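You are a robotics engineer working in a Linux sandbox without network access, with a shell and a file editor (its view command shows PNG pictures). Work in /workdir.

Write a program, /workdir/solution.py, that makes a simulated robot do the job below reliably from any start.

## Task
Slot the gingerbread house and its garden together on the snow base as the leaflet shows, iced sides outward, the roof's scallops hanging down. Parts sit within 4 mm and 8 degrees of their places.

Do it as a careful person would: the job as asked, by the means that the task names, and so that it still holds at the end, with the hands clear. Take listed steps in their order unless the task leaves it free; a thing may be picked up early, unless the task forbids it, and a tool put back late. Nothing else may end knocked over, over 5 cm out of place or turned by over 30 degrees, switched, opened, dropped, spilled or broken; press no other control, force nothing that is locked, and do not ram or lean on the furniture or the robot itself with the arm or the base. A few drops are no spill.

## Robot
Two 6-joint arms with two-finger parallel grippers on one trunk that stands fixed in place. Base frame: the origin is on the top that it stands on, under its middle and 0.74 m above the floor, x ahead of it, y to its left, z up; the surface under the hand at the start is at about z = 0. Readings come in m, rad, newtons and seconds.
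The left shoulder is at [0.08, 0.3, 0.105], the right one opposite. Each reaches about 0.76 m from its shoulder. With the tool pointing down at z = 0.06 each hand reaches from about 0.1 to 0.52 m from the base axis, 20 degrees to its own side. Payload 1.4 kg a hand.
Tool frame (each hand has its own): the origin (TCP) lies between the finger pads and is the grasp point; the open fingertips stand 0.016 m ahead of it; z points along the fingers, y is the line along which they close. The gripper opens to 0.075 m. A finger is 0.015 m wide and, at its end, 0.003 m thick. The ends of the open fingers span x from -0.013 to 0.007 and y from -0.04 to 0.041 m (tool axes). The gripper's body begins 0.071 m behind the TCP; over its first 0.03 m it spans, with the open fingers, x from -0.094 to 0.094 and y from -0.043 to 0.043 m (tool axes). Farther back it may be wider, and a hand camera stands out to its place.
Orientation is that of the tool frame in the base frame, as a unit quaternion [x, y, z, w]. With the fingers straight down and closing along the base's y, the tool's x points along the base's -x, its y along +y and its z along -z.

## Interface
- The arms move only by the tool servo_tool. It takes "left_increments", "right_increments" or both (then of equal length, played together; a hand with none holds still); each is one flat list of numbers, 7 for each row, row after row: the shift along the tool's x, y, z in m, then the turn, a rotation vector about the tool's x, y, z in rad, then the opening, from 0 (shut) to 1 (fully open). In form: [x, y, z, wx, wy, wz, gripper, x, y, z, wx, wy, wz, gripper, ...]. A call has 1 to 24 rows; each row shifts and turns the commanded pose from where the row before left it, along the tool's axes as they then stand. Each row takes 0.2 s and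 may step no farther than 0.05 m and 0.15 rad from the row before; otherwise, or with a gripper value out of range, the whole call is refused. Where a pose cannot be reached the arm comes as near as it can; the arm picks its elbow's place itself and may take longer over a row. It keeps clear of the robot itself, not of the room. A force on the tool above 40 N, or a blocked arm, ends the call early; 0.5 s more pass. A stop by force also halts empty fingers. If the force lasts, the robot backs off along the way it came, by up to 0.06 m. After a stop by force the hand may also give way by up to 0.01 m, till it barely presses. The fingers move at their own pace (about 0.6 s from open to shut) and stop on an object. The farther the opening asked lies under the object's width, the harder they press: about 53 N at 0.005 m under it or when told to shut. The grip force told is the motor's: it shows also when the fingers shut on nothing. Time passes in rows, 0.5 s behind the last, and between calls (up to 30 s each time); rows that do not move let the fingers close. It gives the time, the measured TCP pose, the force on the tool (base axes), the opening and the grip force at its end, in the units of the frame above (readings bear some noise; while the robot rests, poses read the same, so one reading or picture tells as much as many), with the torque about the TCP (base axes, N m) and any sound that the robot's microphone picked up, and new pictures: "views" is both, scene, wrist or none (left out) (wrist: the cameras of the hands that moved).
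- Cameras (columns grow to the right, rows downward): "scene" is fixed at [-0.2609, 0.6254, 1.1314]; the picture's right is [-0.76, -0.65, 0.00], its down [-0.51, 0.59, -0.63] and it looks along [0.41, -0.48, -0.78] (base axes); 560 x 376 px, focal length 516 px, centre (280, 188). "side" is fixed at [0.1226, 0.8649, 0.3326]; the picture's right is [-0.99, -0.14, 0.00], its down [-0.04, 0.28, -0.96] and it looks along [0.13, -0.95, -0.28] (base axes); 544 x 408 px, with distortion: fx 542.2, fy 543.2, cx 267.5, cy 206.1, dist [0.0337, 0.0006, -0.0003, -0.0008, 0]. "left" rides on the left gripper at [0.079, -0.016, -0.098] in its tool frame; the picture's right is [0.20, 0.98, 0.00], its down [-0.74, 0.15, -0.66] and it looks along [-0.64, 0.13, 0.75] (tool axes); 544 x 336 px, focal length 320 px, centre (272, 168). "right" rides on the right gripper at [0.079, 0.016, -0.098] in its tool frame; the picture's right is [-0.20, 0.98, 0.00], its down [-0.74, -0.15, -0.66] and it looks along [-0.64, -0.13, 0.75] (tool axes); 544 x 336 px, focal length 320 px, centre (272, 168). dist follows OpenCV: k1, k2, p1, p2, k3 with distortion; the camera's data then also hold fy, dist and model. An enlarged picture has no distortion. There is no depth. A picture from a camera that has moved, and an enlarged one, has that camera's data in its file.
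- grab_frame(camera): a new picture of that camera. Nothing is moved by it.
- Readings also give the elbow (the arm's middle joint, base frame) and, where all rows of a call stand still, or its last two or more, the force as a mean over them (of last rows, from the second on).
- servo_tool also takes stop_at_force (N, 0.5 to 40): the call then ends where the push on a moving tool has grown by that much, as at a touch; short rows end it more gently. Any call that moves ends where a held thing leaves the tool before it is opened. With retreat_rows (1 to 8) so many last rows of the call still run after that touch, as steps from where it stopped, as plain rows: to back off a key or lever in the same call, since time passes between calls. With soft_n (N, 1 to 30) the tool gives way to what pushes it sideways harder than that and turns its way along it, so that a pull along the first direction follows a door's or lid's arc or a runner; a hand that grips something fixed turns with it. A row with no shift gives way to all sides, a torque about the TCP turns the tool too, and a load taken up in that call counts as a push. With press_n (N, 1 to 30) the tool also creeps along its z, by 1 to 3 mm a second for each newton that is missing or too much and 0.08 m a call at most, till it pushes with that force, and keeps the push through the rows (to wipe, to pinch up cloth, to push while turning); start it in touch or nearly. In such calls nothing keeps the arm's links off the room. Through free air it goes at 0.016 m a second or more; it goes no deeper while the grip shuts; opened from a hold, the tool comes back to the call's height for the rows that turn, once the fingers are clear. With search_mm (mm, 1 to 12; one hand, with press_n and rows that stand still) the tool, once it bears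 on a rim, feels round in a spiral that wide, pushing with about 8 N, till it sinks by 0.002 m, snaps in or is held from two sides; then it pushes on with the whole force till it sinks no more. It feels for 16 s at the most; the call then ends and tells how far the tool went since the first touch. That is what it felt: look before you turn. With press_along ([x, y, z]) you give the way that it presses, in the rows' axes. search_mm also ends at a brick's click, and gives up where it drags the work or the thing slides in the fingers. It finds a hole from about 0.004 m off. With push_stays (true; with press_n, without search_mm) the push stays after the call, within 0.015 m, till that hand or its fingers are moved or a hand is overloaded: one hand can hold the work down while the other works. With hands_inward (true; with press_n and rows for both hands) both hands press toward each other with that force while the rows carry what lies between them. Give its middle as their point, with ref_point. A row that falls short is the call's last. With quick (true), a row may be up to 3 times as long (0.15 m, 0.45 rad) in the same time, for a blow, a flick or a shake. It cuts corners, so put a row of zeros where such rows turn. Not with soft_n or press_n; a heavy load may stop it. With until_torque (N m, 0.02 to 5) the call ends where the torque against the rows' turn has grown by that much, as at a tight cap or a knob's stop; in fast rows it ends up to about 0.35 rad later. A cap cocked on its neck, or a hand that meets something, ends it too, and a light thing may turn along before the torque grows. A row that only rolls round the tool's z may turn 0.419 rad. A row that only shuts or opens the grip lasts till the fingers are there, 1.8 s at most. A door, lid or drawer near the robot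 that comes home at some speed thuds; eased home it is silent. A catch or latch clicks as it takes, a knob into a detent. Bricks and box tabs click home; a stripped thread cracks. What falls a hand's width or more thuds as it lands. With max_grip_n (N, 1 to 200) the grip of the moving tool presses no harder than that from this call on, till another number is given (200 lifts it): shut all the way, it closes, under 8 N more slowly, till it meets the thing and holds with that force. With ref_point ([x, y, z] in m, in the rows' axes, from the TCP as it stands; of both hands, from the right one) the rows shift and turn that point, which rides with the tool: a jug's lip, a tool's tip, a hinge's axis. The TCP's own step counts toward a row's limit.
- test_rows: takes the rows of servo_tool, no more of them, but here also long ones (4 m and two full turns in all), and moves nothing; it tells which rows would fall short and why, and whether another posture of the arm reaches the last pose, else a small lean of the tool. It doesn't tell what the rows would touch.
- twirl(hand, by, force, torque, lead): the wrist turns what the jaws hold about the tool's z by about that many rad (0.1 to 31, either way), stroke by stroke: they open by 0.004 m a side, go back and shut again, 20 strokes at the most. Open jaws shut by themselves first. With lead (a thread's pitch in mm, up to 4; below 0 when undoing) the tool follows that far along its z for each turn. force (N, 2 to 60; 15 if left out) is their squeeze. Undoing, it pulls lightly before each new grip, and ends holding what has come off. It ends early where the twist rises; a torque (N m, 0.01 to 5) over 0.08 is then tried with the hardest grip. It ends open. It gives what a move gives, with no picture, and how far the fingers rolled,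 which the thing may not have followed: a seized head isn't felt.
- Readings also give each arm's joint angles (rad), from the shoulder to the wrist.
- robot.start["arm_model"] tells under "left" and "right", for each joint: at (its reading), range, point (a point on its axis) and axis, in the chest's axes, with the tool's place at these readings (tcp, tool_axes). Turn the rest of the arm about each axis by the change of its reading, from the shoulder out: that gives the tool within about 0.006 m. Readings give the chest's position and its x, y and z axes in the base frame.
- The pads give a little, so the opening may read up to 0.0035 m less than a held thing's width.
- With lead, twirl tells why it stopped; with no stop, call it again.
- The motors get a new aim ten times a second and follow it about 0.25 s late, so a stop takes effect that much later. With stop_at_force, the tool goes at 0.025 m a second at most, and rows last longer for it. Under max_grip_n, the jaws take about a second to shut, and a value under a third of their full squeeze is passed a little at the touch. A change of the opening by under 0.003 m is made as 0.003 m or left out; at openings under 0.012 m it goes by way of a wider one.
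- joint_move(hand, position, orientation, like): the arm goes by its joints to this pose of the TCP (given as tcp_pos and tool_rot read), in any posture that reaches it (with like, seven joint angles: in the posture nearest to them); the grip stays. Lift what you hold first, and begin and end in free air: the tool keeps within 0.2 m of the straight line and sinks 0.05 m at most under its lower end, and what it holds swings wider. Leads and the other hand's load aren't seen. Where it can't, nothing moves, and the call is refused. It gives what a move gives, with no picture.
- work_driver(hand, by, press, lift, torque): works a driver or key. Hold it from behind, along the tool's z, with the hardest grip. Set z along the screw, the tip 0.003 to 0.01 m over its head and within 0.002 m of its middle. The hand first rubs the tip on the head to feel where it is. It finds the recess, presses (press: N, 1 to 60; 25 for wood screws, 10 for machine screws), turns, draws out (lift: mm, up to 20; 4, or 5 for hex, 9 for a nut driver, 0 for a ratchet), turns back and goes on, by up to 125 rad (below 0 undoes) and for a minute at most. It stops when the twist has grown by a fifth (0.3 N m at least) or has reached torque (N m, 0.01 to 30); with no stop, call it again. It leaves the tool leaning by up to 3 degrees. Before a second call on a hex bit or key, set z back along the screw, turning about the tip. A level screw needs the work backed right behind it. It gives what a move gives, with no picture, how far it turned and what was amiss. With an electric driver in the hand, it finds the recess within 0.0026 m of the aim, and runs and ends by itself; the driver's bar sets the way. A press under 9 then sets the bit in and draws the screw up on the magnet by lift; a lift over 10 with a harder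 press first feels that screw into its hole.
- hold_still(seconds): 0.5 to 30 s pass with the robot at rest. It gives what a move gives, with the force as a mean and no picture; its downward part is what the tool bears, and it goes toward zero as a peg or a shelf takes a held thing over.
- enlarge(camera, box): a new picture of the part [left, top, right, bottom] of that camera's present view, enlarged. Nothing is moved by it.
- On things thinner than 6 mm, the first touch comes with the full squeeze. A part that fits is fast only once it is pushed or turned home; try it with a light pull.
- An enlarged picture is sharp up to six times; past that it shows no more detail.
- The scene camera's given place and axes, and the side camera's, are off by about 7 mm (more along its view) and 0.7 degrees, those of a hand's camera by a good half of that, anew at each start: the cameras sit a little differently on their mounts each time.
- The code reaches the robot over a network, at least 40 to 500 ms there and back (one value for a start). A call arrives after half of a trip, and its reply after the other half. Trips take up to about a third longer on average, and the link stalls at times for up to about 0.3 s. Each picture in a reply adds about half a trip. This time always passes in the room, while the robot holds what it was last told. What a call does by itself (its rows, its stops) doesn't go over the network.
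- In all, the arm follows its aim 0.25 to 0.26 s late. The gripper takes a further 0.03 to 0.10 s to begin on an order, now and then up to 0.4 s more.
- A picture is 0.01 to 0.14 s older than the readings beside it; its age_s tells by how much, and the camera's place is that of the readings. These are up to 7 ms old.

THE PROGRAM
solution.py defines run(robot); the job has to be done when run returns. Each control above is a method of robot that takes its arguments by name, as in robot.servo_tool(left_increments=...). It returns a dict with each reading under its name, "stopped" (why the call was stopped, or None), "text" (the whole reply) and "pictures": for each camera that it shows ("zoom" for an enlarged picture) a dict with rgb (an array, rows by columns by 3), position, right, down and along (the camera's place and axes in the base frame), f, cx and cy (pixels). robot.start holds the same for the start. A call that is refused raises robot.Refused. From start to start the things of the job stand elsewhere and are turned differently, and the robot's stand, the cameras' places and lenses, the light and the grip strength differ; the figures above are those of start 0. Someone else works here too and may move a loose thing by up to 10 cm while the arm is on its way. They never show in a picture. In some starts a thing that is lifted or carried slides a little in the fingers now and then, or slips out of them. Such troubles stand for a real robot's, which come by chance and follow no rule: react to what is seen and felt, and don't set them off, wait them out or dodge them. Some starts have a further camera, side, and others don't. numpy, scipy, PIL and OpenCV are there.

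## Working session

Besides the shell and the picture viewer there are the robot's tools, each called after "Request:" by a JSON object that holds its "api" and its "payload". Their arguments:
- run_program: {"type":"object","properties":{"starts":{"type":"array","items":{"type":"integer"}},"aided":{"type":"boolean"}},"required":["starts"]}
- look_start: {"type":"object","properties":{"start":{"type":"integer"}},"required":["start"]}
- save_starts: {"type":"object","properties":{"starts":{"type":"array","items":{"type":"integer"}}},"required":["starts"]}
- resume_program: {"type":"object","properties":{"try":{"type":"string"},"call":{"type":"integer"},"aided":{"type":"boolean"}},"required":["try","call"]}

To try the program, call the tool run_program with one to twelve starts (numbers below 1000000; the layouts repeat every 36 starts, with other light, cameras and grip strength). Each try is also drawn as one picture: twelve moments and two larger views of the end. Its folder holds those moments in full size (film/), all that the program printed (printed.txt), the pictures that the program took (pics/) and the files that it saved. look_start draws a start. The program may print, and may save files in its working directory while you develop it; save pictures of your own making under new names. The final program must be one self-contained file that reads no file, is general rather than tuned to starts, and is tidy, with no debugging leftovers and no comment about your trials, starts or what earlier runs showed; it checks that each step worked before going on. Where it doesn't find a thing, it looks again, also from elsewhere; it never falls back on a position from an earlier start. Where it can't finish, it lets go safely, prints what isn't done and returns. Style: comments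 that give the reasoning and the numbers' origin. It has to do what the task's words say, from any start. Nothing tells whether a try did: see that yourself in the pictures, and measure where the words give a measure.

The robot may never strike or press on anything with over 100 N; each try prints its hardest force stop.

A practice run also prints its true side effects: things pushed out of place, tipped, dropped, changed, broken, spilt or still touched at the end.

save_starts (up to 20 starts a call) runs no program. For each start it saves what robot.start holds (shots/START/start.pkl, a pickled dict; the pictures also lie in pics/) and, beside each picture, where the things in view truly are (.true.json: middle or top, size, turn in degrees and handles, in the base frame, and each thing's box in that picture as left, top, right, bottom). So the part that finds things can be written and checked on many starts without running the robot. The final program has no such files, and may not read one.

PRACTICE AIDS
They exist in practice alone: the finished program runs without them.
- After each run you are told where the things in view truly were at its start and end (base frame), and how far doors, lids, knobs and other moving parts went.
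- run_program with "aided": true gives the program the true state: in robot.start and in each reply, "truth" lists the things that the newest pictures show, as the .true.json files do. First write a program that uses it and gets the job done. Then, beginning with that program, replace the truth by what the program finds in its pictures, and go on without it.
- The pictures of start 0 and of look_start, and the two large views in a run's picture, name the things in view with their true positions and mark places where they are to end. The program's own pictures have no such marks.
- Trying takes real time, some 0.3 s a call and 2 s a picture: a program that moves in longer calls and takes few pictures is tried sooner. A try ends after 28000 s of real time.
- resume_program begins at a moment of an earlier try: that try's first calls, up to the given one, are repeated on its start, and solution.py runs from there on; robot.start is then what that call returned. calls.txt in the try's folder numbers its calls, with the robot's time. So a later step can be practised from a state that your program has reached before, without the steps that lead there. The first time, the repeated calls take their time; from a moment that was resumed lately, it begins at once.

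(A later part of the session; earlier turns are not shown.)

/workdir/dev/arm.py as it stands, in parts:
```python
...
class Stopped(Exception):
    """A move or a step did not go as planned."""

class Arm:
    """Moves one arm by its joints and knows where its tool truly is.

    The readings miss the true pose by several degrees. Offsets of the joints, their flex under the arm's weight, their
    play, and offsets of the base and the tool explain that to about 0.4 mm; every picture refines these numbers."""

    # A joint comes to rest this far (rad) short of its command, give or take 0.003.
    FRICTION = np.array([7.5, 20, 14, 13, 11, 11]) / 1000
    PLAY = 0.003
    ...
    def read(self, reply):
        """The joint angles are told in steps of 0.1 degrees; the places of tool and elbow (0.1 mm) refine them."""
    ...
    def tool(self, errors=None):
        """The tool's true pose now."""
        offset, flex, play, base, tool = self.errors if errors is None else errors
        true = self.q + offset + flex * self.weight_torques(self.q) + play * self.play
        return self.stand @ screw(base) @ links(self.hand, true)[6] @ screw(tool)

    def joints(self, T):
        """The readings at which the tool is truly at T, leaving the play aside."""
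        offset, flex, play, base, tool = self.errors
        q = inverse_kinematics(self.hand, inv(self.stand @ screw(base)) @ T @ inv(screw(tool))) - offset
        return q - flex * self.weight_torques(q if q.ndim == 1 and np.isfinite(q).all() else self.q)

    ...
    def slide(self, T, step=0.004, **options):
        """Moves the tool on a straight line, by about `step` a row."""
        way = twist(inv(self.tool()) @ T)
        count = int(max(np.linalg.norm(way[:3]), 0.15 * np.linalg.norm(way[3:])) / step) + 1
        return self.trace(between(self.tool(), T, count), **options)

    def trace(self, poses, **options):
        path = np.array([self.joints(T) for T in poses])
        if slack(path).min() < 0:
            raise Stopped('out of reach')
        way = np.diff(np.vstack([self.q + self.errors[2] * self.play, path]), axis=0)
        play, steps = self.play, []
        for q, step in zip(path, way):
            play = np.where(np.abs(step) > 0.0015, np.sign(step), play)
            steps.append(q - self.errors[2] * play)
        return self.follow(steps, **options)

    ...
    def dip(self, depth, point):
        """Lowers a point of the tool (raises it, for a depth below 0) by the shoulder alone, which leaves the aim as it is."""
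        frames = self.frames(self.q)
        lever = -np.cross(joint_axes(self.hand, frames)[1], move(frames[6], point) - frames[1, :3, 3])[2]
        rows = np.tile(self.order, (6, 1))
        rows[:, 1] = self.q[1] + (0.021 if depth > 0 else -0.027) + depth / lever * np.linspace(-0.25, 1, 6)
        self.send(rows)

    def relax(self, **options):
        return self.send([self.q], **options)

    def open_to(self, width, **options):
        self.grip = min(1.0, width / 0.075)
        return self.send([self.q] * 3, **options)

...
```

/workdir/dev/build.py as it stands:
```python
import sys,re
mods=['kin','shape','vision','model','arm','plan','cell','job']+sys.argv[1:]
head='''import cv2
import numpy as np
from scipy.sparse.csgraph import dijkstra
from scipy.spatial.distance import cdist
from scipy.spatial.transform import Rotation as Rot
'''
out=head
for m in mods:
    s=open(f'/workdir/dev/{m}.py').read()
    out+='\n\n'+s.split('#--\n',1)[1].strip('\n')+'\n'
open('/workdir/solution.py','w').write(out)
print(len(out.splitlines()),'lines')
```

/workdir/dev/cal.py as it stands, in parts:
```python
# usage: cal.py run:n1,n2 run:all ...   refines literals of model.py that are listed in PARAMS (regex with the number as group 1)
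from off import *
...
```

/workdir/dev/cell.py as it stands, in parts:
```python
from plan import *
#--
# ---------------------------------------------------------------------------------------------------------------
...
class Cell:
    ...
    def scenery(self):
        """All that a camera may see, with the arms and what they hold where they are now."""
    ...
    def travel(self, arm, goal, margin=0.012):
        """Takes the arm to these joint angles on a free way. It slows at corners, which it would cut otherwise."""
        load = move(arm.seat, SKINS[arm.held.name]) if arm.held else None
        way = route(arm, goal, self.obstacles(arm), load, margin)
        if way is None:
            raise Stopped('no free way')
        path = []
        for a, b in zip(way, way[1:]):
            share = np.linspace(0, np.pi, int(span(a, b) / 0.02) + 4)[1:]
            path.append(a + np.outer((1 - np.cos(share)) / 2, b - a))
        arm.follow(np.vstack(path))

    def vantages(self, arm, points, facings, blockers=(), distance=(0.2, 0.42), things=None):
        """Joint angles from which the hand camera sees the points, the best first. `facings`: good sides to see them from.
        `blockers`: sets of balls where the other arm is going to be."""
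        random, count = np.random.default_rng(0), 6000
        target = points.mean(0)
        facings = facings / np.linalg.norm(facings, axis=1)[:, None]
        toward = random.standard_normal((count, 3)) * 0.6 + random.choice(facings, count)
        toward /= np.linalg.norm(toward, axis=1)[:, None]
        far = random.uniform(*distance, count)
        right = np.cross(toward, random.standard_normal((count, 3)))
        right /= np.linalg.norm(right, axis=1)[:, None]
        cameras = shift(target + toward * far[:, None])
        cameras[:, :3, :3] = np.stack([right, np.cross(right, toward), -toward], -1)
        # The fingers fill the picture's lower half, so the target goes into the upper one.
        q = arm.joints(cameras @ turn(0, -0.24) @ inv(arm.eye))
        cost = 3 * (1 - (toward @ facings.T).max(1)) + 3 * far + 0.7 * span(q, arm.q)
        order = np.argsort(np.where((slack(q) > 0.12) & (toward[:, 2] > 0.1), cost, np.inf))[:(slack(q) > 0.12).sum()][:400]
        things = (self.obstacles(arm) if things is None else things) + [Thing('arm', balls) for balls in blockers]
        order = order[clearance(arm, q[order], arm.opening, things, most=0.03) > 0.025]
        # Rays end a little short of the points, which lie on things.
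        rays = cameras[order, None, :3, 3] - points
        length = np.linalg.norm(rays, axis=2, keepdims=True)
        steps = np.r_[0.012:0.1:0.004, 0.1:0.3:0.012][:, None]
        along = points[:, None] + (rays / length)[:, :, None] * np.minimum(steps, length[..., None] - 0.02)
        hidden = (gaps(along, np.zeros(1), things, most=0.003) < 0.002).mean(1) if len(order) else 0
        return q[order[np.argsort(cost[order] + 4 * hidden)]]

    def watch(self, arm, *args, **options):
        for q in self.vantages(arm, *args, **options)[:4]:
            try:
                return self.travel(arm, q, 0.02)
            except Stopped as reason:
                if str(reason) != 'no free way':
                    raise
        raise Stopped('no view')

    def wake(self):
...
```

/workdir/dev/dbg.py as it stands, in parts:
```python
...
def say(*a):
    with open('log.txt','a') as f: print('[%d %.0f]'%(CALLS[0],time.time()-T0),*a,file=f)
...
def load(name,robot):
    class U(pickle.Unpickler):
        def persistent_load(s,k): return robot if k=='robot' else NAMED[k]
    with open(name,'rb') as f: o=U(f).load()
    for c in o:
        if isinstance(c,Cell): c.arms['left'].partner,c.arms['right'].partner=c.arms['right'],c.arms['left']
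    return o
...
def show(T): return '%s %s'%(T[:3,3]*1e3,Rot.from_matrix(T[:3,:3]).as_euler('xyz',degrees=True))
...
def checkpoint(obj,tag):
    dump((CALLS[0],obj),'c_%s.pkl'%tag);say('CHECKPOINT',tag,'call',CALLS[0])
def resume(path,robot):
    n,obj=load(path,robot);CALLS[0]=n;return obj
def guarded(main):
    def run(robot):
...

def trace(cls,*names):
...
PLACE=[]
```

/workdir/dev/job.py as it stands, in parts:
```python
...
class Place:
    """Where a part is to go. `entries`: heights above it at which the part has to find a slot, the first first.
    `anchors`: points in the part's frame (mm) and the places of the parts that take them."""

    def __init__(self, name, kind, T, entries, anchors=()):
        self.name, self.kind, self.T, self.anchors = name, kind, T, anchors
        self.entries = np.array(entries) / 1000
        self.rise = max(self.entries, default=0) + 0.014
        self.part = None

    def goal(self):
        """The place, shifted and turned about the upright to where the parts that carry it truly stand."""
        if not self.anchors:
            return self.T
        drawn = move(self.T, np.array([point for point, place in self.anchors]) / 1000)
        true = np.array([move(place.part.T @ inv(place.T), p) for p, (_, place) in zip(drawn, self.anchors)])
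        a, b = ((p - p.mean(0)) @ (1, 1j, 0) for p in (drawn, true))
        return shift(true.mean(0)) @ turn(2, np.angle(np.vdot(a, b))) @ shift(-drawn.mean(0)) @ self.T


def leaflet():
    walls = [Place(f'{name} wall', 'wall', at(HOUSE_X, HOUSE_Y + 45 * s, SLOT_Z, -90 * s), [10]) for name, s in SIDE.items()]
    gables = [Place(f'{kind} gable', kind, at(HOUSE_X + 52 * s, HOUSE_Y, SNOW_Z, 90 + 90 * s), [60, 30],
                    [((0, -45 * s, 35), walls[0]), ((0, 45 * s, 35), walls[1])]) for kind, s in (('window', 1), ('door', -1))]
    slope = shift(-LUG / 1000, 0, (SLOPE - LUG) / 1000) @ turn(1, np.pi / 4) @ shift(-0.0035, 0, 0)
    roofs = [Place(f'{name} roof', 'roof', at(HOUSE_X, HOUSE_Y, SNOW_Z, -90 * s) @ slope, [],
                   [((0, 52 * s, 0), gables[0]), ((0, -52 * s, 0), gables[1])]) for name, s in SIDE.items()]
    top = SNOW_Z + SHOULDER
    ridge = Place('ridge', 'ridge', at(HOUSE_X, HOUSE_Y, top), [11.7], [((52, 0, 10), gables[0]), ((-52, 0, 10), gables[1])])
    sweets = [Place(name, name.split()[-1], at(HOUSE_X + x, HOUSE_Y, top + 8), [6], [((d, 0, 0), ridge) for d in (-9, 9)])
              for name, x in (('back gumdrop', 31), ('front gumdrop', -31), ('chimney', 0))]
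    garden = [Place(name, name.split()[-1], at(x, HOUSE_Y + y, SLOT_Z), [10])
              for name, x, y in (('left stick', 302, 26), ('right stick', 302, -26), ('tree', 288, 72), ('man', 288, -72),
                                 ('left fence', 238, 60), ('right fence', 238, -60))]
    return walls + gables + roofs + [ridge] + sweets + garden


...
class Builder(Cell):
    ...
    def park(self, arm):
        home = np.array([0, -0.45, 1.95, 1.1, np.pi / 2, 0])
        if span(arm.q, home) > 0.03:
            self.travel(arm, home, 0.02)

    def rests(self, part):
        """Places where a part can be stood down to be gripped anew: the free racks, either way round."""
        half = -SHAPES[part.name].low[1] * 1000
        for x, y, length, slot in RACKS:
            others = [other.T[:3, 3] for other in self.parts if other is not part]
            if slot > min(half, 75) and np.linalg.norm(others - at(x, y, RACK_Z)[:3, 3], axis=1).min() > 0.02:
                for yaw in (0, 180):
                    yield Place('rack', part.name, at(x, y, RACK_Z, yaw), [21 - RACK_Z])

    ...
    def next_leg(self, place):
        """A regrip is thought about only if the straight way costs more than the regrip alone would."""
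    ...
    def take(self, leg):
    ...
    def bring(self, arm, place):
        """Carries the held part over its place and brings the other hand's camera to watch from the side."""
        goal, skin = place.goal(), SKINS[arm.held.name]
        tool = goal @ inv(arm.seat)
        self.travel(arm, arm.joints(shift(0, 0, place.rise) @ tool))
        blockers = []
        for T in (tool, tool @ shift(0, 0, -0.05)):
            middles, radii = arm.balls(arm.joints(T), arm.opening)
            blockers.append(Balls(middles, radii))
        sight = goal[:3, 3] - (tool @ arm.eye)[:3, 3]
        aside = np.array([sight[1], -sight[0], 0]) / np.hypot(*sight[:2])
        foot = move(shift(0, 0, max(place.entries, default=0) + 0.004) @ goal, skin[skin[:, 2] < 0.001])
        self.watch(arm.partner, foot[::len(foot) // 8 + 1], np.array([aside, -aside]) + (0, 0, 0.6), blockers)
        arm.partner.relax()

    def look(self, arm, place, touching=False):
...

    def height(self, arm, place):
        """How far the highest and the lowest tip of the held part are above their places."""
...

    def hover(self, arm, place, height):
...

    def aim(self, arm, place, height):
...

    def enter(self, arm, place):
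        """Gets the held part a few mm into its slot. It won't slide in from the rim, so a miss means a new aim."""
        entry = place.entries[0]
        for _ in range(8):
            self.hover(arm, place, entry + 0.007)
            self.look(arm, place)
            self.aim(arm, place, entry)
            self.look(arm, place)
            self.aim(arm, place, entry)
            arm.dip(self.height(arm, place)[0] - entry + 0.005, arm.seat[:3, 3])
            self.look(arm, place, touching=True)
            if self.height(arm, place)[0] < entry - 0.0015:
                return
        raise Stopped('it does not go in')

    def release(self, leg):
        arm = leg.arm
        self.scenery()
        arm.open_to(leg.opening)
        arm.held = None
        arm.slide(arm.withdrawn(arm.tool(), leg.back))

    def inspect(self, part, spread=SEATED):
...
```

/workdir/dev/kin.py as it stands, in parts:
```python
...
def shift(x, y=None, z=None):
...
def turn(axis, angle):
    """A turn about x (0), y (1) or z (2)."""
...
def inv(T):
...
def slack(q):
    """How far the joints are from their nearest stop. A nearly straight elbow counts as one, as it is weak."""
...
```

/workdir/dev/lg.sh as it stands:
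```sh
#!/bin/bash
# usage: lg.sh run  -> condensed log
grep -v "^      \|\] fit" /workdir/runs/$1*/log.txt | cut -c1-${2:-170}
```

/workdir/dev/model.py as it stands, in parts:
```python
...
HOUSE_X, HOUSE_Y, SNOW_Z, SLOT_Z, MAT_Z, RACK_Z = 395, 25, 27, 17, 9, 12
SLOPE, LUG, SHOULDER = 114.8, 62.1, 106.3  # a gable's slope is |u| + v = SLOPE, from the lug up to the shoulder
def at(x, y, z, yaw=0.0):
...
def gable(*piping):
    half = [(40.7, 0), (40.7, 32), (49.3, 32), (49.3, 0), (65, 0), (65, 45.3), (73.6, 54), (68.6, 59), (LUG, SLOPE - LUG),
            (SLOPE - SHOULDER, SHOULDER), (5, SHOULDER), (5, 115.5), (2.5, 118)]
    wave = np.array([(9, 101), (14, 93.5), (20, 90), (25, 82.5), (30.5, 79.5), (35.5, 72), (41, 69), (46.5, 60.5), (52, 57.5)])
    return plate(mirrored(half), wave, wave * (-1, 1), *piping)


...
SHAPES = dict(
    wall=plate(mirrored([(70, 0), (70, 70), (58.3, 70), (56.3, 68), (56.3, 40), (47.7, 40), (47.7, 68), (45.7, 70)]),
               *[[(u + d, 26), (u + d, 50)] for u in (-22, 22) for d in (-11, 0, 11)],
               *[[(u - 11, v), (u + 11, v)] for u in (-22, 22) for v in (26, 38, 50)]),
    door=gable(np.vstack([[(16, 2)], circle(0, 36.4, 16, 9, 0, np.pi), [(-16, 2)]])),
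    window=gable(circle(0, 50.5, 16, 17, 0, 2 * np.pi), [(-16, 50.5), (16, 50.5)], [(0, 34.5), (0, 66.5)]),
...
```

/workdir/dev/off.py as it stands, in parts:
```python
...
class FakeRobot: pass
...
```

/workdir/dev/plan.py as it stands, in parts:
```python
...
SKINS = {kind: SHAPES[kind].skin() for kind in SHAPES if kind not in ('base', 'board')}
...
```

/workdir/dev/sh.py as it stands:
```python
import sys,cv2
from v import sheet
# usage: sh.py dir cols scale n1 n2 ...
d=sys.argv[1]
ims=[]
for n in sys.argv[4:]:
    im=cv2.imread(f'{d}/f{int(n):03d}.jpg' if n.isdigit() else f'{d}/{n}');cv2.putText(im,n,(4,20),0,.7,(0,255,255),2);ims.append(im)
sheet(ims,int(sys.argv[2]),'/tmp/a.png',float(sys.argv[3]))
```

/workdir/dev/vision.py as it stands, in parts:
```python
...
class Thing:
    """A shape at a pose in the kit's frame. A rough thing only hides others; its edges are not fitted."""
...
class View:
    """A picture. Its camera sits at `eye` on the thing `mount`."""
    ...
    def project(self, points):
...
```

```bash
cd /workdir; dev/lg.sh 038; grep "^      " runs/038_start4/log.txt | cut -c1-150| tail -22; cd dev; N=$(ls ../runs/038_start4/f*.jpg | tail -1 | xargs basename); python3 sh.py ../runs/038_start4 2 0.9 slot0.png slot1.png; cp /tmp/a.png /tmp/b.png;  python3 sh.py ../runs/038_start4 1 0.9 $N
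```

```text
[127 181] LEG 3 window gable -> rack [240. 250.  12.] [0. 0. 0.] right 3688 [-0.  -4.9 82.9] [180.  45. -90.]
[142 209]   > pinch (1) right tcp [ 474.  -207.3   94.5] [179.7  45.  -90.5] open 6.8 F10.0 10.0
[144 213]   > take (17) right tips [ 230.4 -451.1   19.8  231.3 -451.1   20.3] rot [ 0.3  0.9 -0.5] F9.4 f[-5.3  1.7 -2.4] 
[149 239]   > bring (5) right tips [-1.5 -4.  20.2 -1.3 -4.  18.9] rot [-0.9  0.2 -0.1] F10.5 f[-0.3 -1.3  0.8] 
[149 239] CHECKPOINT 3_over call 149
[154 246]   > hover (5) right tips [-1.6 -3.8 11.1 -1.4 -3.8  9.8] rot [-0.8  0.3 -0.1] F9.7 f[-0.5 -1.1 -0.2] 
[156 248]   > look (2) right tips [-1.7 -4.  11.6 -1.3 -4.  10.3] rot [-0.8  0.4 -0.2] F9.7 f[-0.5 -1.1 -0.2] 
[162 263]   > aim (6) right tips [ 0.2  0.2 12.1  0.1  0.2 12.2] rot [ 0.1 -0.   0.1] F10.5 f[0.8 1.  0.5] 
[164 265]   > look (2) right tips [-0.  -0.4 12.1  0.  -0.4 11.9] rot [-0.1 -0.  -0. ] F10.5 f[0.8 1.  0.5] 
[172 284]   > aim (8) right tips [ 0.4  0.6 12.5  0.4  0.6 12.7] rot [ 0.1 -0.1 -0. ] F10.6 f[-1.5 -3.1 -1.8] 
[173 287]   > dip (1) right tips [-0.2 -0.6  4.8 -0.2 -0.6  3.8] rot [-0.7  0.2 -0. ] F10.1 f[-1.5 -2.7 -0.4] 
[175 289]   > look (2) right tips [-0.3 -1.1  5.  -0.2 -1.1  3.5] rot [-0.9  0.3 -0. ] F10.1 f[-1.5 -2.7 -0.4] 
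[176 293]   > dip (1) right tips [ 0.  -1.4  2.9  0.1 -1.4  1.2] rot [-1.1  0.3 -0.1] F9.8 f[-1.7 -4.9  0.6] 
[178 295]   > look (2) right tips [-0.1 -1.9  3.   0.1 -1.9  1. ] rot [-1.3  0.3 -0.1] F9.8 f[-1.7 -4.9  0.6] 
[180 303]   > release (2) right tcp [243.6 212.8 126.3] [179.8  43.8 -90. ] open 20.9 F0.2 
[182 305]   > inspect (2)  (167, 0.8083832335329342)
[182 305] CHECKPOINT 3_done call 182
[182 306] LEG 4 window gable -> window gable [447.  25.  27.] [  0.   0. 180.] left 3262 [ -0.  -15.5  72.1] [180. -30.  90.]
[194 335]   > pinch (1) left tcp [239.9 236.9  85.3] [-179.1  -27.7   89.9] open 6.8 F6.4 6.4
[196 340]   > take (14) left tips [-207.9  136.5    8.2 -208.1  316.5    6.5] rot [  -0.8   -1.7 -178.8] F6.6 f[-0.7  0.3 -2.2] 
[202 374]   > bring (6) left tips [-1.6  3.4 70.3 -1.1  3.4 68.9] rot [0.9 0.4 0.3] F5.9 f[-0.3 -0.6  0.5] 
[202 374] CHECKPOINT 4_over call 202
[204 376]   > look (2) left tips [-2.   3.1 69.8 -1.9  3.1 69.6] rot [0.1 0.7 0. ] F5.9 f[-0.3 -0.6  0.5] 
      window 133 0.73 at [ 474.7 -199.5   12. ] [0.  0.4 0.1] sd [0.4 1.8 0.2 4.9 4.2 2.4]
      window 172 0.49 at [ 474.3 -201.8   12.4] [ 0.   0.1 -0.2] sd [0.3 0.7 0.2 4.2 5.4 2. ]
      window 132 0.85 at [ 470.  -201.3   32. ] [ 0.3  0.9 -0.6] sd [0.2 1.2 0.3 7.3 2.7 2.2] seat d[-0.8  0.2 -0.9  3.5 -4.4 -0.8]
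      window 183 0.54 at [238.5 245.6  23.2] [-0.8  0.4 -0.3] sd [0.2 1.  0.3 7.1 3.1 2.3] seat d[ 0.   0.  -0.   1.2 -0.4  2.6]
      window 184 0.49 at [239.9 249.1  24. ] [-0.2 -0.  -0.1] sd [0.3 1.1 0.3 7.3 3.1 2.3] seat d[ 0.1  0.  -0.2  0.9  1.1  1.1]
      window 169 0.51 at [239.7 248.3  16.3] [-1.1  0.2 -0.1] sd [0.3 1.1 0.3 7.8 3.3 2.6] seat d[ 0.2  0.  -0.1 -0.2  4.1  0.4]
      window 166 0.52 at [239.6 247.7  15.1] [-1.3  0.3 -0.2] sd [0.3 1.1 0.3 7.7 3.4 2.6] seat d[ 0.3  0.  -0.2 -0.2  2.6  0.9]
      window 167 0.81 at [239.4 249.2  12.3] [-2.2  0.7  0.2] sd [ 0.3  0.9  0.3 15.   3.5  2.3]
      window 84 0.73 at [239.1 247.5  12.4] [-2.1  0.5  0.1] sd [0.5 0.6 0.3 4.7 5.2 5.8]
      window 141 0.57 at [238.7 250.3  12.2] [-2.   0.9  0.6] sd [0.3 0.4 0.3 4.4 3.4 2.5]
      window 110 0.75 at [238.6 251.7  34.2] [-1.1  0.5  0.6] sd [0.2 0.6 0.8 8.3 2.4 2.3] seat d[ 0.1 -0.2 -0.3  3.2 22.5 -2.6]
      wall 226 0.82 at [394.9 -19.5  17.1] [ 0.  -0.2 90.1] sd [0.3 0.2 0.2 2.7 5.3 2.9]
      wall 246 0.79 at [395.7  70.   16.9] [  0.   -0.4 -90. ] sd [0.4 0.2 0.2 3.3 6.4 2.7]
      window 254 0.87 at [445.6  28.   96.9] [ -0.1  -0.7 179.5] sd [0.2 0.2 0.2 2.1 1.6 1.7] seat d[-1.2  0.2 -0.4 -6.1 13.6  1.4]
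```

View /tmp/a.png

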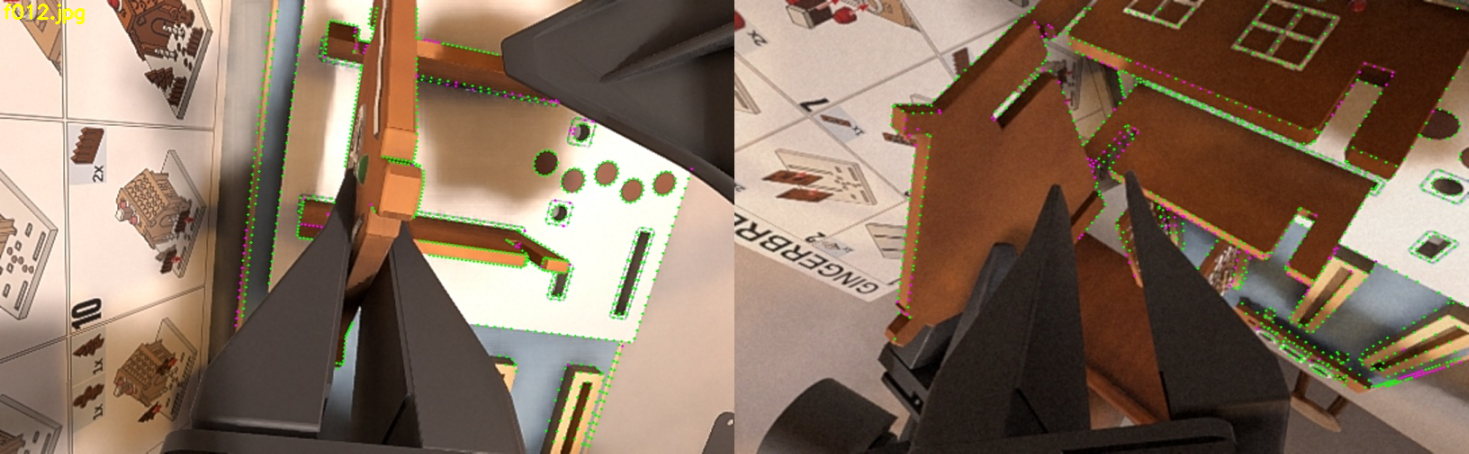

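View /tmp/b.png

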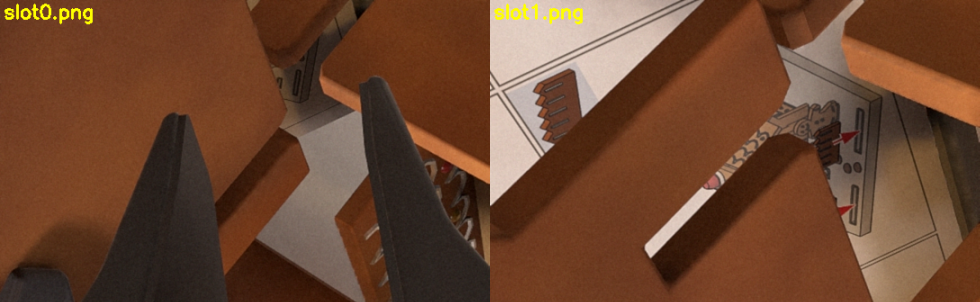

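```bash
cd /workdir/dev; python3 sh.py ../runs/038_start4 1 0.75 5 8; grep -A1 "fit [25] " ../runs/038_start4/log.txt | cut -c1-200
```

```text
[135 202] fit 2 0.2s | right f320 318 0.71 d[ 0.3 -0.3  0.8  0.4 -1.3 -0.8]
      window 172 0.49 at [ 474.3 -201.8   12.4] [ 0.   0.1 -0.2] sd [0.3 0.7 0.2 4.2 5.4 2. ]
--
[164 265] fit 5 0.1s | left f380 485 0.94 d[-0.2  0.3 -0.   1.4  0.3 -0.5] | right f320 498 0.86 d[ 0.6  0.3 -0.2  0.4  3.   0.6]
      window 184 0.49 at [239.9 249.1  24. ] [-0.2 -0.  -0.1] sd [0.3 1.1 0.3 7.3 3.1 2.3] seat d[ 0.1  0.  -0.2  0.9  1.1  1.1]
```

View /tmp/a.png

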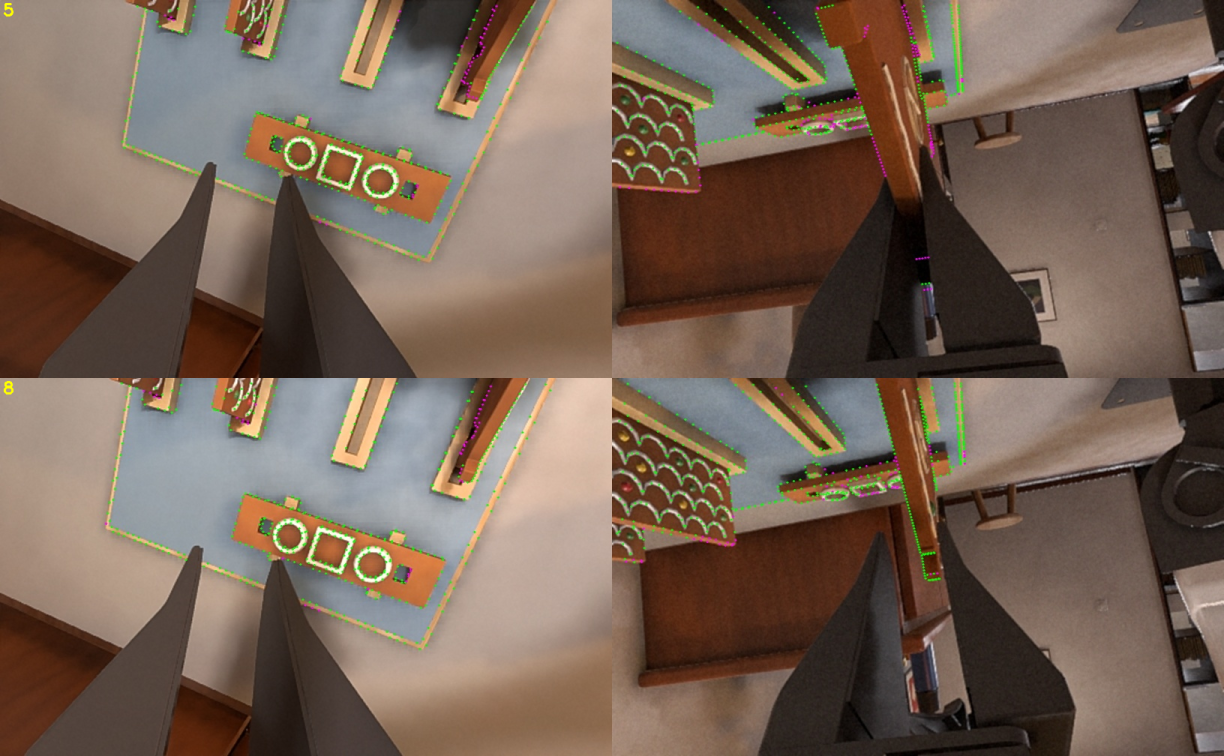

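```bash
cd /workdir/dev; cat > /tmp/t2.py <<'E'
import sys;sys.path.insert(0,'/workdir/dev')
from off import *
c,leg=load('/workdir/runs/038_start4/c_3_over.pkl',FakeRobot())[1]
L=c.arms['left'];print(np.degrees(L.q),show(L.tool()))
c.scenery();v=View(L.lens,L.body,L.eye);print(v.project(np.array([[.24,.25,.025],[.24,.185,.025],[.24,.315,.025]])))
LOG=pickle.load(open('/workdir/runs/038_start4/calls.pkl','rb'))
for n,name,k,r in LOG:
    if 145<=n<=156 and name=='servo_tool': print(n,[(a,len(b)//7) for a,b in k.items()],np.degrees(np.delete(r['left_joint angles'],2)),np.degrees(np.delete(r['right_joint angles'],2)),r['stopped'])
    if n in(155,156): print(k)
sk=SKINS['window'];print(sk[sk[:,2]<.001]*1e3)
E
python3 /tmp/t2.py
```

```text
[-42.4  -6.4  92.4  87.1  62.3  46.3] [302.3 372.7 240.3] [-154.5  -18.2  -93.9]
(array([[ 471.4,  -18. ],
       [ 515.1, -117. ],
       [ 435.2,   64.2]]), array([0.3, 0.2, 0.3]))
145 [('right_increments', 24)] [ -0.4 -26.7 112.3  62.8  89.7  -0.4] [ 40.7  37.6  43.6  56.9  60.2 -58.4] None
146 [('right_increments', 13)] [ -0.4 -26.7 112.3  62.8  89.7  -0.6] [ 66.9  41.3  57.9  41.5  72.9 -19. ] None
147 [('left_increments', 24)] [-41.6  -6.7  92.6  87.   62.8  45.5] [ 67.1  41.4  58.1  41.4  73.3 -18.8] None
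148 [('left_increments', 2)] [-42.4  -6.4  92.4  87.   62.2  46.4] [ 67.2  41.4  58.1  41.4  73.3 -18.8] None
149 [('left_increments', 1)] [-42.4  -6.4  92.4  87.   62.3  46.3] [ 67.2  41.4  58.1  41.3  73.3 -18.8] None
150 [('right_increments', 2)] [-42.4  -6.4  92.4  87.   62.3  46.3] [ 66.8  41.3  59.   40.4  73.1 -18.7] None
151 [('right_increments', 1)] [-42.4  -6.4  92.4  87.   62.3  46.3] [ 66.9  41.3  60.4  39.3  73.1 -18.9] None
152 [('right_increments', 1)] [-42.4  -6.4  92.4  87.   62.3  46.3] [ 67.   41.4  60.3  39.2  73.1 -18.8] None
153 [('right_increments', 1)] [-42.4  -6.4  92.4  87.   62.3  46.3] [ 67.   41.4  60.2  39.2  73.  -18.8] None
154 [('right_increments', 1)] [-42.4  -6.4  92.4  87.   62.3  46.3] [ 67.   41.4  60.3  39.2  73.  -18.8] None
{'camera': 'left'}
{'camera': 'right'}
[[  3.  -65.    0. ]
 [  3.3 -57.1   0.2]
 [  3.  -49.3   0. ]
 [  3.3 -40.5   0.2]
 [ -0.2 -33.5   0. ]
 [ -0.2 -26.8   0. ]
 [ -0.2 -20.1   0. ]
 [ -0.2 -13.4   0. ]
 [ -0.2  -6.7   0. ]
 [  3.3   0.    0.2]
 [ -0.2   6.7   0. ]
 [ -0.2  13.4   0. ]
 [ -0.2  20.1   0. ]
 [ -0.2  26.8   0. ]
 [ -0.2  33.5   0. ]
 [  3.   40.7   0. ]
 [  3.   49.3   0. ]
 [  3.3  57.1   0.2]
 [  3.   65.    0. ]
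 [  3.5 -64.5   0.5]
 [  3.5 -57.1   0.5]
 [  3.5 -49.8   0.5]
 [  3.5 -40.2   0.5]
 [  3.5 -33.5   0. ]
 [  3.5 -26.8   0. ]
 [  3.5 -20.1   0. ]
 [  3.5 -13.4   0. ]
 [  3.5  -6.7   0. ]
 [  3.5   0.    0.5]
 [  3.5   6.7   0. ]
 [  3.5  13.4   0. ]
 [  3.5  20.1   0. ]
 [  3.5  26.8   0. ]
 [  3.5  33.5   0. ]
 [  3.5  40.2   0.5]
 [  3.5  49.8   0.5]
 [  3.5  57.1   0.5]
 [  3.5  64.5   0.5]]
```

```bash
cd /workdir/dev; python3 - <<'E'
s=open('model.py').read()
s=s.replace("half = [(40.7, 0), (40.7, 32), (49.3, 32), (49.3, 0), (65, 0), (65, 45.3), (73.6, 54), (68.6, 59), (LUG, SLOPE - LUG),\n            (SLOPE","half = [(38.7, 0), (40.7, 2), (40.7, 32), (49.3, 32), (49.3, 2), (51.3, 0), (65, 0), (65, 45.3), (73.6, 54), (68.6, 59),\n            (LUG, SLOPE - LUG), (SLOPE")
open('model.py','w').write(s)
s=open('cell.py').read()
s=s.replace("random, count = np.random.default_rng(0), 6000","random, count = np.random.default_rng(0), 20000")
s=s.replace('''        q = arm.joints(cameras @ turn(0, -0.24) @ inv(arm.eye))
''','''        q = arm.joints(cameras @ turn(1, random.uniform(-0.15, 0.15, count)) @ turn(0, -0.18) @ inv(arm.eye))
''')
s=s.replace('''        order = np.argsort(np.where((slack(q) > 0.12) & (toward[:, 2] > 0.1), cost, np.inf))[:(slack(q) > 0.12).sum()][:400]
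''','''        order = np.argsort(cost)
        order = order[((slack(q) > 0.12) & (toward[:, 2] > 0.1))[order]][:400]
''')
open('cell.py','w').write(s)
s=open('job.py').read()
s=s.replace('''            self.travel(arm, home, 0.02)
''','''            self.travel(arm, home, 0.02)
        if arm.grip < 1:
            arm.open_to(0.075)
''')
s=s.replace('''    def release(self, leg):''','''    def lower(self, arm, place):
        """Takes the part the rest of the way down, in stages that are too short to press hard if it catches."""
        for _ in range(12):
            before = self.height(arm, place)
            if before[1] < 0.001 and before[0] < 0.004:
                return True
            arm.slide(shift(0, 0, max(before[1] - 0.012, -0.002)) @ place.goal() @ inv(arm.seat), 0.002)
            self.look(arm, place, touching=True)
        return False

    def release(self, leg):''')
open('job.py','w').write(s)
E
cat > x.py <<'E'
from dbg import *
#--
def main(robot):
    trace(Builder,'take','bring','hover','aim','look','release','inspect','lower');trace(Arm,'dip','pinch','slide')
    b,leg=resume('/workdir/runs/038_start4/c_4_over.pkl',robot)
    n=4;pl,arm,part=leg.place,leg.arm,leg.part;PLACE[:]=[pl]
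    def rest():
        b.enter(arm,pl);b.lower(arm,pl)
        b.release(leg);b.inspect(part)
        checkpoint((b,),'%d_done'%n)
    rest()
    for goal in b.places[:5]:
      while goal.part is None:
        leg=b.next_leg(goal);pl,arm,part=leg.place,leg.arm,leg.part;PLACE[:]=[pl];n+=1
        say('LEG',n,goal.name,'->',pl.name,show(pl.T),arm.hand,leg.c,show(leg.grasp))
        b.take(leg);b.bring(arm,pl);pl.part=part
        checkpoint((b,leg),'%d_over'%n)
        if len(pl.entries)==0: 
            b.look(arm,pl)
            return
        rest()
run=guarded(main)
E
python3 build.py dbg x
```

```text
1654 lines
```

Request:
{"api": "resume_program", "payload": {"try": "038_start4", "call": 202}}

```text
start 4: the program ran to its end; ended at 520 s after 107 calls; force stops 0; side effects: gb roof0 is still touched; picture: runs/039_start4/film.png
truly, at the start (base frame, m): gingerbread side wall middle [0.24, 0.25, 0.047], turned -90.0 degrees; gingerbread side wall middle [0.31, 0.25, 0.047], turned -90.0 degrees; gingerbread door gable middle [0.4, -0.2, 0.071], turned -90.0 degrees; gingerbread window gable middle [0.475, -0.2, 0.071], turned -90.0 degrees; gingerbread roof panel middle [0.39, 0.25, 0.045], turned -90.0 degrees; gingerbread roof panel middle [0.465, 0.25, 0.045], turned -90.0 degrees; gingerbread ridge strip middle [0.3, 0.392, 0.026], turned -90.0 degrees; gingerbread chimney middle [0.276, -0.197, 0.027], turned 73.0 degrees; gumdrop middle [0.372, -0.219, 0.02], turned -154.0 degrees; peppermint stick middle [0.385, -0.345, 0.042], turned -90.0 degrees; gingerbread fence middle [0.24, -0.155, 0.03], turned -90.0 degrees; gumdrop middle [0.291, -0.29, 0.02], turned -116.0 degrees; peppermint stick middle [0.455, -0.345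, 0.042], turned -90.0 degrees; gingerbread fence middle [0.24, -0.245, 0.03], turned -90.0 degrees; gingerbread fir tree middle [0.32, -0.155, 0.05], turned -90.0 degrees; gingerbread man middle [0.32, -0.24, 0.047], turned -90.0 degrees
truly, at the end (base frame, m): gingerbread side wall middle [0.395, -0.022, 0.052], turned 0.0 degrees; gingerbread side wall middle [0.394, 0.068, 0.052], turned -180.0 degrees; gingerbread door gable middle [0.343, 0.024, 0.086], turned -89.0 degrees; gingerbread window gable middle [0.447, 0.024, 0.086], turned 90.0 degrees; gingerbread roof panel middle [0.239, 0.251, 0.068], turned -90.0 degrees; gingerbread roof panel middle [0.465, 0.25, 0.045], turned -90.0 degrees; gingerbread ridge strip middle [0.3, 0.392, 0.026], turned -90.0 degrees; gingerbread chimney middle [0.276, -0.197, 0.027], turned 73.0 degrees; peppermint stick middle [0.385, -0.345, 0.042], turned -90.0 degrees; gingerbread fence middle [0.24, -0.155, 0.03], turned -90.0 degrees; gumdrop middle [0.291, -0.29, 0.02], turned -117.0 degrees; peppermint stick middle [0.455, -0.345, 0.042], turned -90.0 degrees; gingerbread fence middle [0.24, -0.245, 0.03], turned -90.0 degrees; gingerbread fir tree middle [0.32, -0.155, 0.05], turned -90.0 degrees; gingerbread man middle [0.32, -0.24, 0.047], turned -90.0 degrees; snow base middle [0.35, 0.025, 0.018], turned -90.0 degrees
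        ~~~~^^^^^^^^^^^^
  File "solution.py", line 1648, in main
    b.take(leg);b.bring(arm,pl);pl.part=part
                ~~~~~~~^^^^^^^^
  File "solution.py", line 1620, in g
    c=CALLS[0];r=f(self,*a,**k)
                 ~^^^^^^^^^^^^^
  File "solution.py", line 1479, in bring
    self.watch(arm.partner, foot[::len(foot) // 8 + 1], np.array([aside, -aside]) + (0, 0, 0.6), blockers)
    ~~~~~~~~~~^^^^^^^^^^^^^^^^^^^^^^^^^^^^^^^^^^^^^^^^^^^^^^^^^^^^^^^^^^^^^^^^^^^^^^^^^^^^^^^^^^^^^^^^^^^^
  File "solution.py", line 1315, in watch
    raise Stopped('no view')
<run_path>.Stopped: no view
```

```bash
cd /workdir; dev/lg.sh 039 130 | grep -v "aim (0)" | head -90 | sed 's/  > //; s/left tips//; s/right tips//'
```

```text
[203 184] slide (1)  [-1.9  3.2 64.6 -1.8  3.2 63.1] rot [0.9 0.5 0.1] F6.6 f[ 4.8 -0.9  0.9] 
[207 190] hover (5)  [ 0.6  2.3 64.9  0.8  2.3 63.8] rot [ 0.7 -0.1  0.1] F6.7 f[ 0.3 -0.5 -0.4] 
[209 192] look (2)  [ 0.2  2.  64.2  0.1  2.  64.3] rot [-0.1  0.2 -0.1] F6.7 f[ 0.3 -0.5 -0.4] 
[219 218] aim (10)  [ 0.4 -0.1 64.4  0.3 -0.1 65.5] rot [-0.7  0.2 -0.1] F6.1 f[-0.5  0.8 -1. ] 
[221 220] look (2)  [ 0.5 -0.3 64.4  0.2 -0.3 65.5] rot [-0.7  0.2 -0.2] F6.1 f[-0.5  0.8 -1. ] 
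[223 226] aim (2)  [ 0.5 -0.1 64.2  0.3 -0.1 65.2] rot [-0.6  0.2 -0.1] F6.9 f[-0.7  1.3 -0.4] 
[224 228] dip (1)  [ 0.2  0.  53.1  0.   0.  53.3] rot [-0.1  1.6 -0.1] F6.5 f[-3.2  1.6 -1.1] 
[226 231] look (2)  [ 0.3  0.1 53.2  0.1  0.1 53.4] rot [-0.1  1.6 -0.1] F6.5 f[-3.2  1.6 -1.1] 
[227 236] slide (1)  [-1.5  1.8 36.4 -1.2  1.8 35.7] rot [0.5 0.7 0.2] F6.2 f[ 5.1 -1.6  1.4] 
[229 239] look (2)  [-1.6  1.2 36.5 -1.3  1.2 36. ] rot [0.3 0.7 0.2] F6.2 f[ 5.1 -1.6  1.4] 
[230 245] slide (1)  [-0.7  0.5 25.4 -0.7  0.5 24.8] rot [ 0.4  0.2 -0. ] F6.5 f[ 4.4 -0.7  0.8] 
[232 248] look (2)  [ 0.3  0.8 25.3 -0.2  0.8 24.6] rot [ 0.4  0.1 -0.3] F6.5 f[ 4.4 -0.7  0.8] 
[233 256] slide (1)  [-0.7  0.3 10.7 -0.9  0.3 10.1] rot [ 0.3  0.2 -0.1] F6.0 f[5.  0.  1.4] 
[235 259] look (2)  [-0.6  0.4 10.6 -0.6  0.4 10.2] rot [ 0.2  0.1 -0. ] F6.0 f[5.  0.  1.4] 
[236 266] slide (1)  [-0.3 -1.7 -0.2 -0.1 -1.7  0. ] rot [-0.1  0.1  0.1] F6.2 f[2.2 1.1 5. ] 
[238 268] look (2)  [-0.3 -0.6 -0.  -0.5 -0.6  0. ] rot [-0.   0.3 -0.1] F6.2 f[2.2 1.1 5. ] 
[238 268] lower (12)  [-0.3 -0.6 -0.  -0.5 -0.6  0. ] rot [-0.   0.3 -0.1] F6.2 f[2.2 1.1 5. ] True
[240 273] slide (1) left tcp [446.3  60.1 134.4] [179.8 -27.2 -89.9] open 20.9 F0.1 
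[240 273] release (2) left tcp [446.3  60.1 134.4] [179.8 -27.2 -89.9] open 20.9 F0.1 
[242 275] inspect (2)  (299, 0.7424749163879598)
[242 275] CHECKPOINT 4_done call 242
[242 276] LEG 5 door gable -> door gable [343.  25.  27.] [0. 0. 0.] right 4003 [-0.  -4.9 94.9] [180.  45. -90.]
[252 295] slide (1) right tcp [ 399.6 -204.7  105.5] [179.8  44.8 -90.1] open 20.9 F0.1 
[258 300] pinch (1) right tcp [ 400.3 -204.7  107.2] [179.4  44.8 -90.3] open 6.8 F6.8 6.8
[259 303] slide (1)  [  54.3 -224.     4.1   54.1 -224.     4. ] rot [-0.1  1.1  0.1] F7.2 f[-0.1  0.  -3.6] 
[260 304] take (18)  [  54.5 -224.6    4.7   54.5 -224.6    4.4] rot [-0.2  1.   0. ] F7.2 f[-0.1  0.  -3.6] 
[264 321] bring (4)  [-2.6 -2.5 69.2 -2.9 -2.5 68. ] rot [-0.7  0.6  0.2] F6.4 f[-3.6 -2.1 -2.7] 
[264 321] CHECKPOINT 5_over call 264
[265 322] slide (1)  [-2.5 -1.9 64.8 -2.2 -1.9 63.9] rot [-0.6  0.8 -0.2] F7.4 f[3.6 1.7 1. ] 
[269 326] hover (5)  [-2.2 -1.8 63.2 -2.1 -1.8 62.4] rot [-0.5  0.6 -0.1] F7.1 f[-1.2 -0.9 -1.1] 
[271 328] look (2)  [-2.3 -1.8 63.1 -2.1 -1.8 62.5] rot [-0.4  0.6 -0.2] F7.1 f[-1.2 -0.9 -1.1] 
[272 330] aim (1)  [-0.1  0.2 63.9  0.2  0.2 63.9] rot [ 0.   0.2 -0.2] F6.3 f[-0.3  0.3 -1.6] 
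[274 332] look (2)  [-0.5  0.2 63.9 -0.2  0.2 63.8] rot [-0.1  0.3 -0.2] F6.3 f[-0.3  0.3 -1.6] 
[275 335] aim (1)  [ 0.3  0.3 63.8  0.2  0.3 63.7] rot [-0.  -0.   0.1] F6.8 f[ 1.1 -0.3  0.3] 
[276 337] dip (1)  [ 0.2 -0.6 53.5  0.1 -0.6 51.8] rot [-1.1  1.2  0. ] F6.9 f[-1.5 -0.1 -0.4] 
[278 339] look (2)  [ 0.2 -0.2 53.4  0.6 -0.3 51.8] rot [-1.   1.1 -0.3] F6.9 f[-1.5 -0.1 -0.4] 
[279 344] slide (1)  [-0.8 -1.4 37.4 -0.7 -1.4 36.5] rot [-0.6  0.6 -0.1] F6.9 f[4.4 2.2 1.1] 
[281 346] look (2)  [-0.7 -1.5 37.7 -0.3 -1.5 36.5] rot [-0.8  0.5 -0.3] F6.9 f[4.4 2.2 1.1] 
[282 352] slide (1)  [-0.7 -1.7 23.4 -0.5 -1.7 22.4] rot [-0.6  0.4 -0.1] F7.1 f[2.7 2.4 2.5] 
[284 355] look (2)  [-0.9  0.1 23.2 -0.4  0.1 22.4] rot [-0.5  0.4 -0.3] F7.1 f[2.7 2.4 2.5] 
[285 362] slide (1)  [ 0.3  0.2 10.6  0.2  0.2 10.6] rot [-0.   0.2  0. ] F7.2 f[3.3 3.5 1.6] 
[287 365] look (2)  [-0.3  0.4 10.6  0.1  0.4 10.7] rot [ 0.1  0.2 -0.3] F7.2 f[3.3 3.5 1.6] 
[288 372] slide (1)  [ 0.1  1.8 -0.4 -0.2  1.8  0.5] rot [0.6 0.3 0.2] F7.3 f[0.5 0.7 3. ] 
[290 375] look (2)  [ 0.8 -1.1  0.6 -0.  -1.1  0.1] rot [-0.3  0.3  0.5] F7.3 f[0.5 0.7 3. ] 
[290 375] lower (12)  [ 0.8 -1.1  0.6 -0.  -1.1  0.1] rot [-0.3  0.3  0.5] F7.3 f[0.5 0.7 3. ] True
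[292 380] slide (1) right tcp [345.2 -11.8 146.6] [179.4  44.9 -89.7] open 20.9 F0.0 
[292 380] release (2) right tcp [345.2 -11.8 146.6] [179.4  44.9 -89.7] open 20.9 F0.0 
[294 382] inspect (2)  (583, 0.7032590051457976)
[294 382] CHECKPOINT 5_done call 294
[294 399] LEG 6 left roof -> rack [240. 250.  12.] [0. 0. 0.] left 4086 [-0. -0. 55.] [-180.    0.  -90.]
[302 426] slide (1) left tcp [390.1 250.1  65.8] [179.6   0.1 -89.8] open 20.9 F0.0 
[306 430] pinch (1) left tcp [390.4 249.8  66.5] [180.    0.  -89.8] open 6.8 F6.0 6.0
[307 433] slide (1)  [148.5   0.   20.4 148.    0.   20.4] rot [0.  0.4 0.3] F6.5 f[-0.4 -0.7 -2.5] 
[308 434] take (14)  [148.2  -0.2  21.2 147.8  -0.2  20.8] rot [-0.2  0.4  0.2] F6.5 f[-0.4 -0.7 -2.5] 
[309 441] Traceback (most recent call last):
  File "solution.py", line 1611, in run
    try: main(Rec(robot))
  File "solution.py", line 1648, in main
    b.take(leg);b.bring(arm,pl);pl.part=part
  File "solution.py", line 1620, in g
    c=CALLS[0];r=f(self,*a,**k)
  File "solution.py", line 1479, in bring
    self.watch(arm.partner, foot[::len(foot) // 8 + 1], np.array([aside, -aside]) + (0, 0, 0.6), blockers)
    ~~~~~~~~~~^^^^^^^^^^^^^^^^^^^^^^^^^^^^^^^^^^^^^^^^^^^^^^^^^^^^^^^^^^^^^^^^^^^^^^^^^^^^^^^^^^^^^^^^^^^^
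  File "solution.py", line 1315, in watch
    raise Stopped('no view')
<run_path>.Stopped: no view
```

```bash
cd /workdir/dev; python3 - <<'E'
s=open('cell.py').read()
s=s.replace("distance=(0.2, 0.42)","distance=(0.2, 0.6)")
s=s.replace('''        for q in self.vantages(arm, *args, **options)[:4]:
            try:
                return self.travel(arm, q, 0.02)
            except Stopped as reason:
                if str(reason) != 'no free way':
                    raise
        raise Stopped('no view')
''','''        """Takes the hand camera to a vantage, if there is one that it can get to."""
        for q in self.vantages(arm, *args, **options)[:4]:
            with suppress(NoWay):
                self.travel(arm, q, 0.02)
                arm.relax()
                return True
        return False
''').replace("raise Stopped('no free way')","raise NoWay('no free way')")
s=s.replace("from plan import *","from plan import *\nfrom contextlib import suppress")
open('cell.py','w').write(s)
s=open('build.py').read()
s=s.replace("head='''import cv2","head='''from contextlib import suppress\n\nimport cv2")
open('build.py','w').write(s)
s=open('arm.py').read()
s=s.replace('''class Arm:''','''class NoWay(Stopped):
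    """A move was not begun, since there is no room for it."""


class Arm:''').replace('''            raise Stopped('out of reach')
        way''','''            raise NoWay('out of reach')
        way''')
open('arm.py','w').write(s)
s=open('job.py').read()
s=s.replace('''        arm.partner.relax()
''','')
a=s.index('    def enter(self');b=s.index('    def release(self')
s=s[:a]+'''    def insert(self, arm, place):
        """Gets the held part into its slot. It won't slide in from the rim, so a miss means a new aim."""
        entry = place.entry
        for _ in range(8):
            self.hover(arm, place, entry + 0.007)
            for _ in range(2):
                self.look(arm, place)
                self.aim(arm, place, entry)
            arm.dip(self.height(arm, place)[0] - max(entry - 0.005, -0.001), arm.seat[:3, 3])
            self.look(arm, place, touching=True)
            if self.height(arm, place)[0] < max(entry - 0.0015, 0.004) and self.lower(arm, place):
                return
        raise Stopped('it does not go in')

    def lower(self, arm, place):
        """Takes the part the rest of the way down, in stages that are too short to press hard if it catches."""
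        last = np.inf
        while True:
            high, low = self.height(arm, place)
            if low < 0.0015 and high < 0.004:
                return True
            if high > last - 0.001:
                return False
            last = high
            arm.slide(shift(0, 0, max(low - 0.011, -0.001)) @ place.goal() @ inv(arm.seat), 0.002)
            self.look(arm, place, touching=True)

'''+s[b:]
s=s.replace('''`entries`: heights above it at which the part has to find a slot, the first first.''','''`entry`: the height above it (mm) at which the part has to find its slot.''')
s=s.replace("kind, T, entries, anchors","kind, T, entry, anchors").replace('''        self.entries = np.array(entries) / 1000
        self.rise = max(self.entries, default=0) + 0.014
''','''        self.entry, self.rise = entry / 1000, entry / 1000 + 0.014
''').replace("max(place.entries, default=0)","place.entry")
for x,y in (("[10])","10)"),("[60, 30]","60"),("@ slope, [],","@ slope, 0,"),("[11.7]","11.7"),("[6]","6"),("[21 - RACK_Z]","21 - RACK_Z"),("[9])","9)")): s=s.replace(x,y)
open('job.py','w').write(s)
E
grep -n "Place(" job.py | cut -c1-150
cat > x.py <<'E'
from dbg import *
#--
def main(robot):
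    trace(Builder,'take','bring','hover','aim','look','release','inspect','lower');trace(Arm,'dip','pinch')
    b,=resume('/workdir/runs/039_start4/c_5_done.pkl',robot)
    n=5
    for p,q in zip(b.places,leaflet()): p.entry=q.entry
    for T in (at(372,-219,9),at(291,-290,9)): b.parts.append(Thing('gumdrop',SHAPES['gumdrop'],T))
    b.parts.append(Thing('chimney',SHAPES['chimney'],at(276,-197,9,73)))
    for goal in b.places[:7]:
      while goal.part is None:
        leg=b.next_leg(goal);pl,arm,part=leg.place,leg.arm,leg.part;PLACE[:]=[pl];n+=1
        say('LEG',n,goal.name,'->',pl.name,show(pl.T),arm.hand,leg.c,show(leg.grasp))
        b.take(leg);b.bring(arm,pl);pl.part=part
        checkpoint((b,leg),'%d_over'%n)
        b.insert(arm,pl)
        b.release(leg);b.inspect(part);say('RESULT',pl.name,show(inv(pl.T)@part.T))
        checkpoint((b,),'%d_done'%n)
run=guarded(main)
E
python3 build.py dbg x
```

```text
23:    walls = [Place(f'{name} wall', 'wall', at(HOUSE_X, HOUSE_Y + 45 * s, SLOT_Z, -90 * s), 10) for name, s in SIDE.items()]
24:    gables = [Place(f'{kind} gable', kind, at(HOUSE_X + 52 * s, HOUSE_Y, SNOW_Z, 90 + 90 * s), 60,
27:    roofs = [Place(f'{name} roof', 'roof', at(HOUSE_X, HOUSE_Y, SNOW_Z, -90 * s) @ slope, 0,
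30:    ridge = Place('ridge', 'ridge', at(HOUSE_X, HOUSE_Y, top), 11.7, [((52, 0, 10), gables[0]), ((-52, 0, 10), gables[1])])
31:    sweets = [Place(name, name.split()[-1], at(HOUSE_X + x, HOUSE_Y, top + 8), 6, [((d, 0, 0), ridge) for d in (-9, 9)])
33:    garden = [Place(name, name.split()[-1], at(x, HOUSE_Y + y, SLOT_Z), 10)
86:                    yield Place('rack', part.name, at(x, y, RACK_Z, yaw), 21 - RACK_Z)
92:        stops = [Place('start', part.name, part.T, 9), place, *rests]
1657 lines
```

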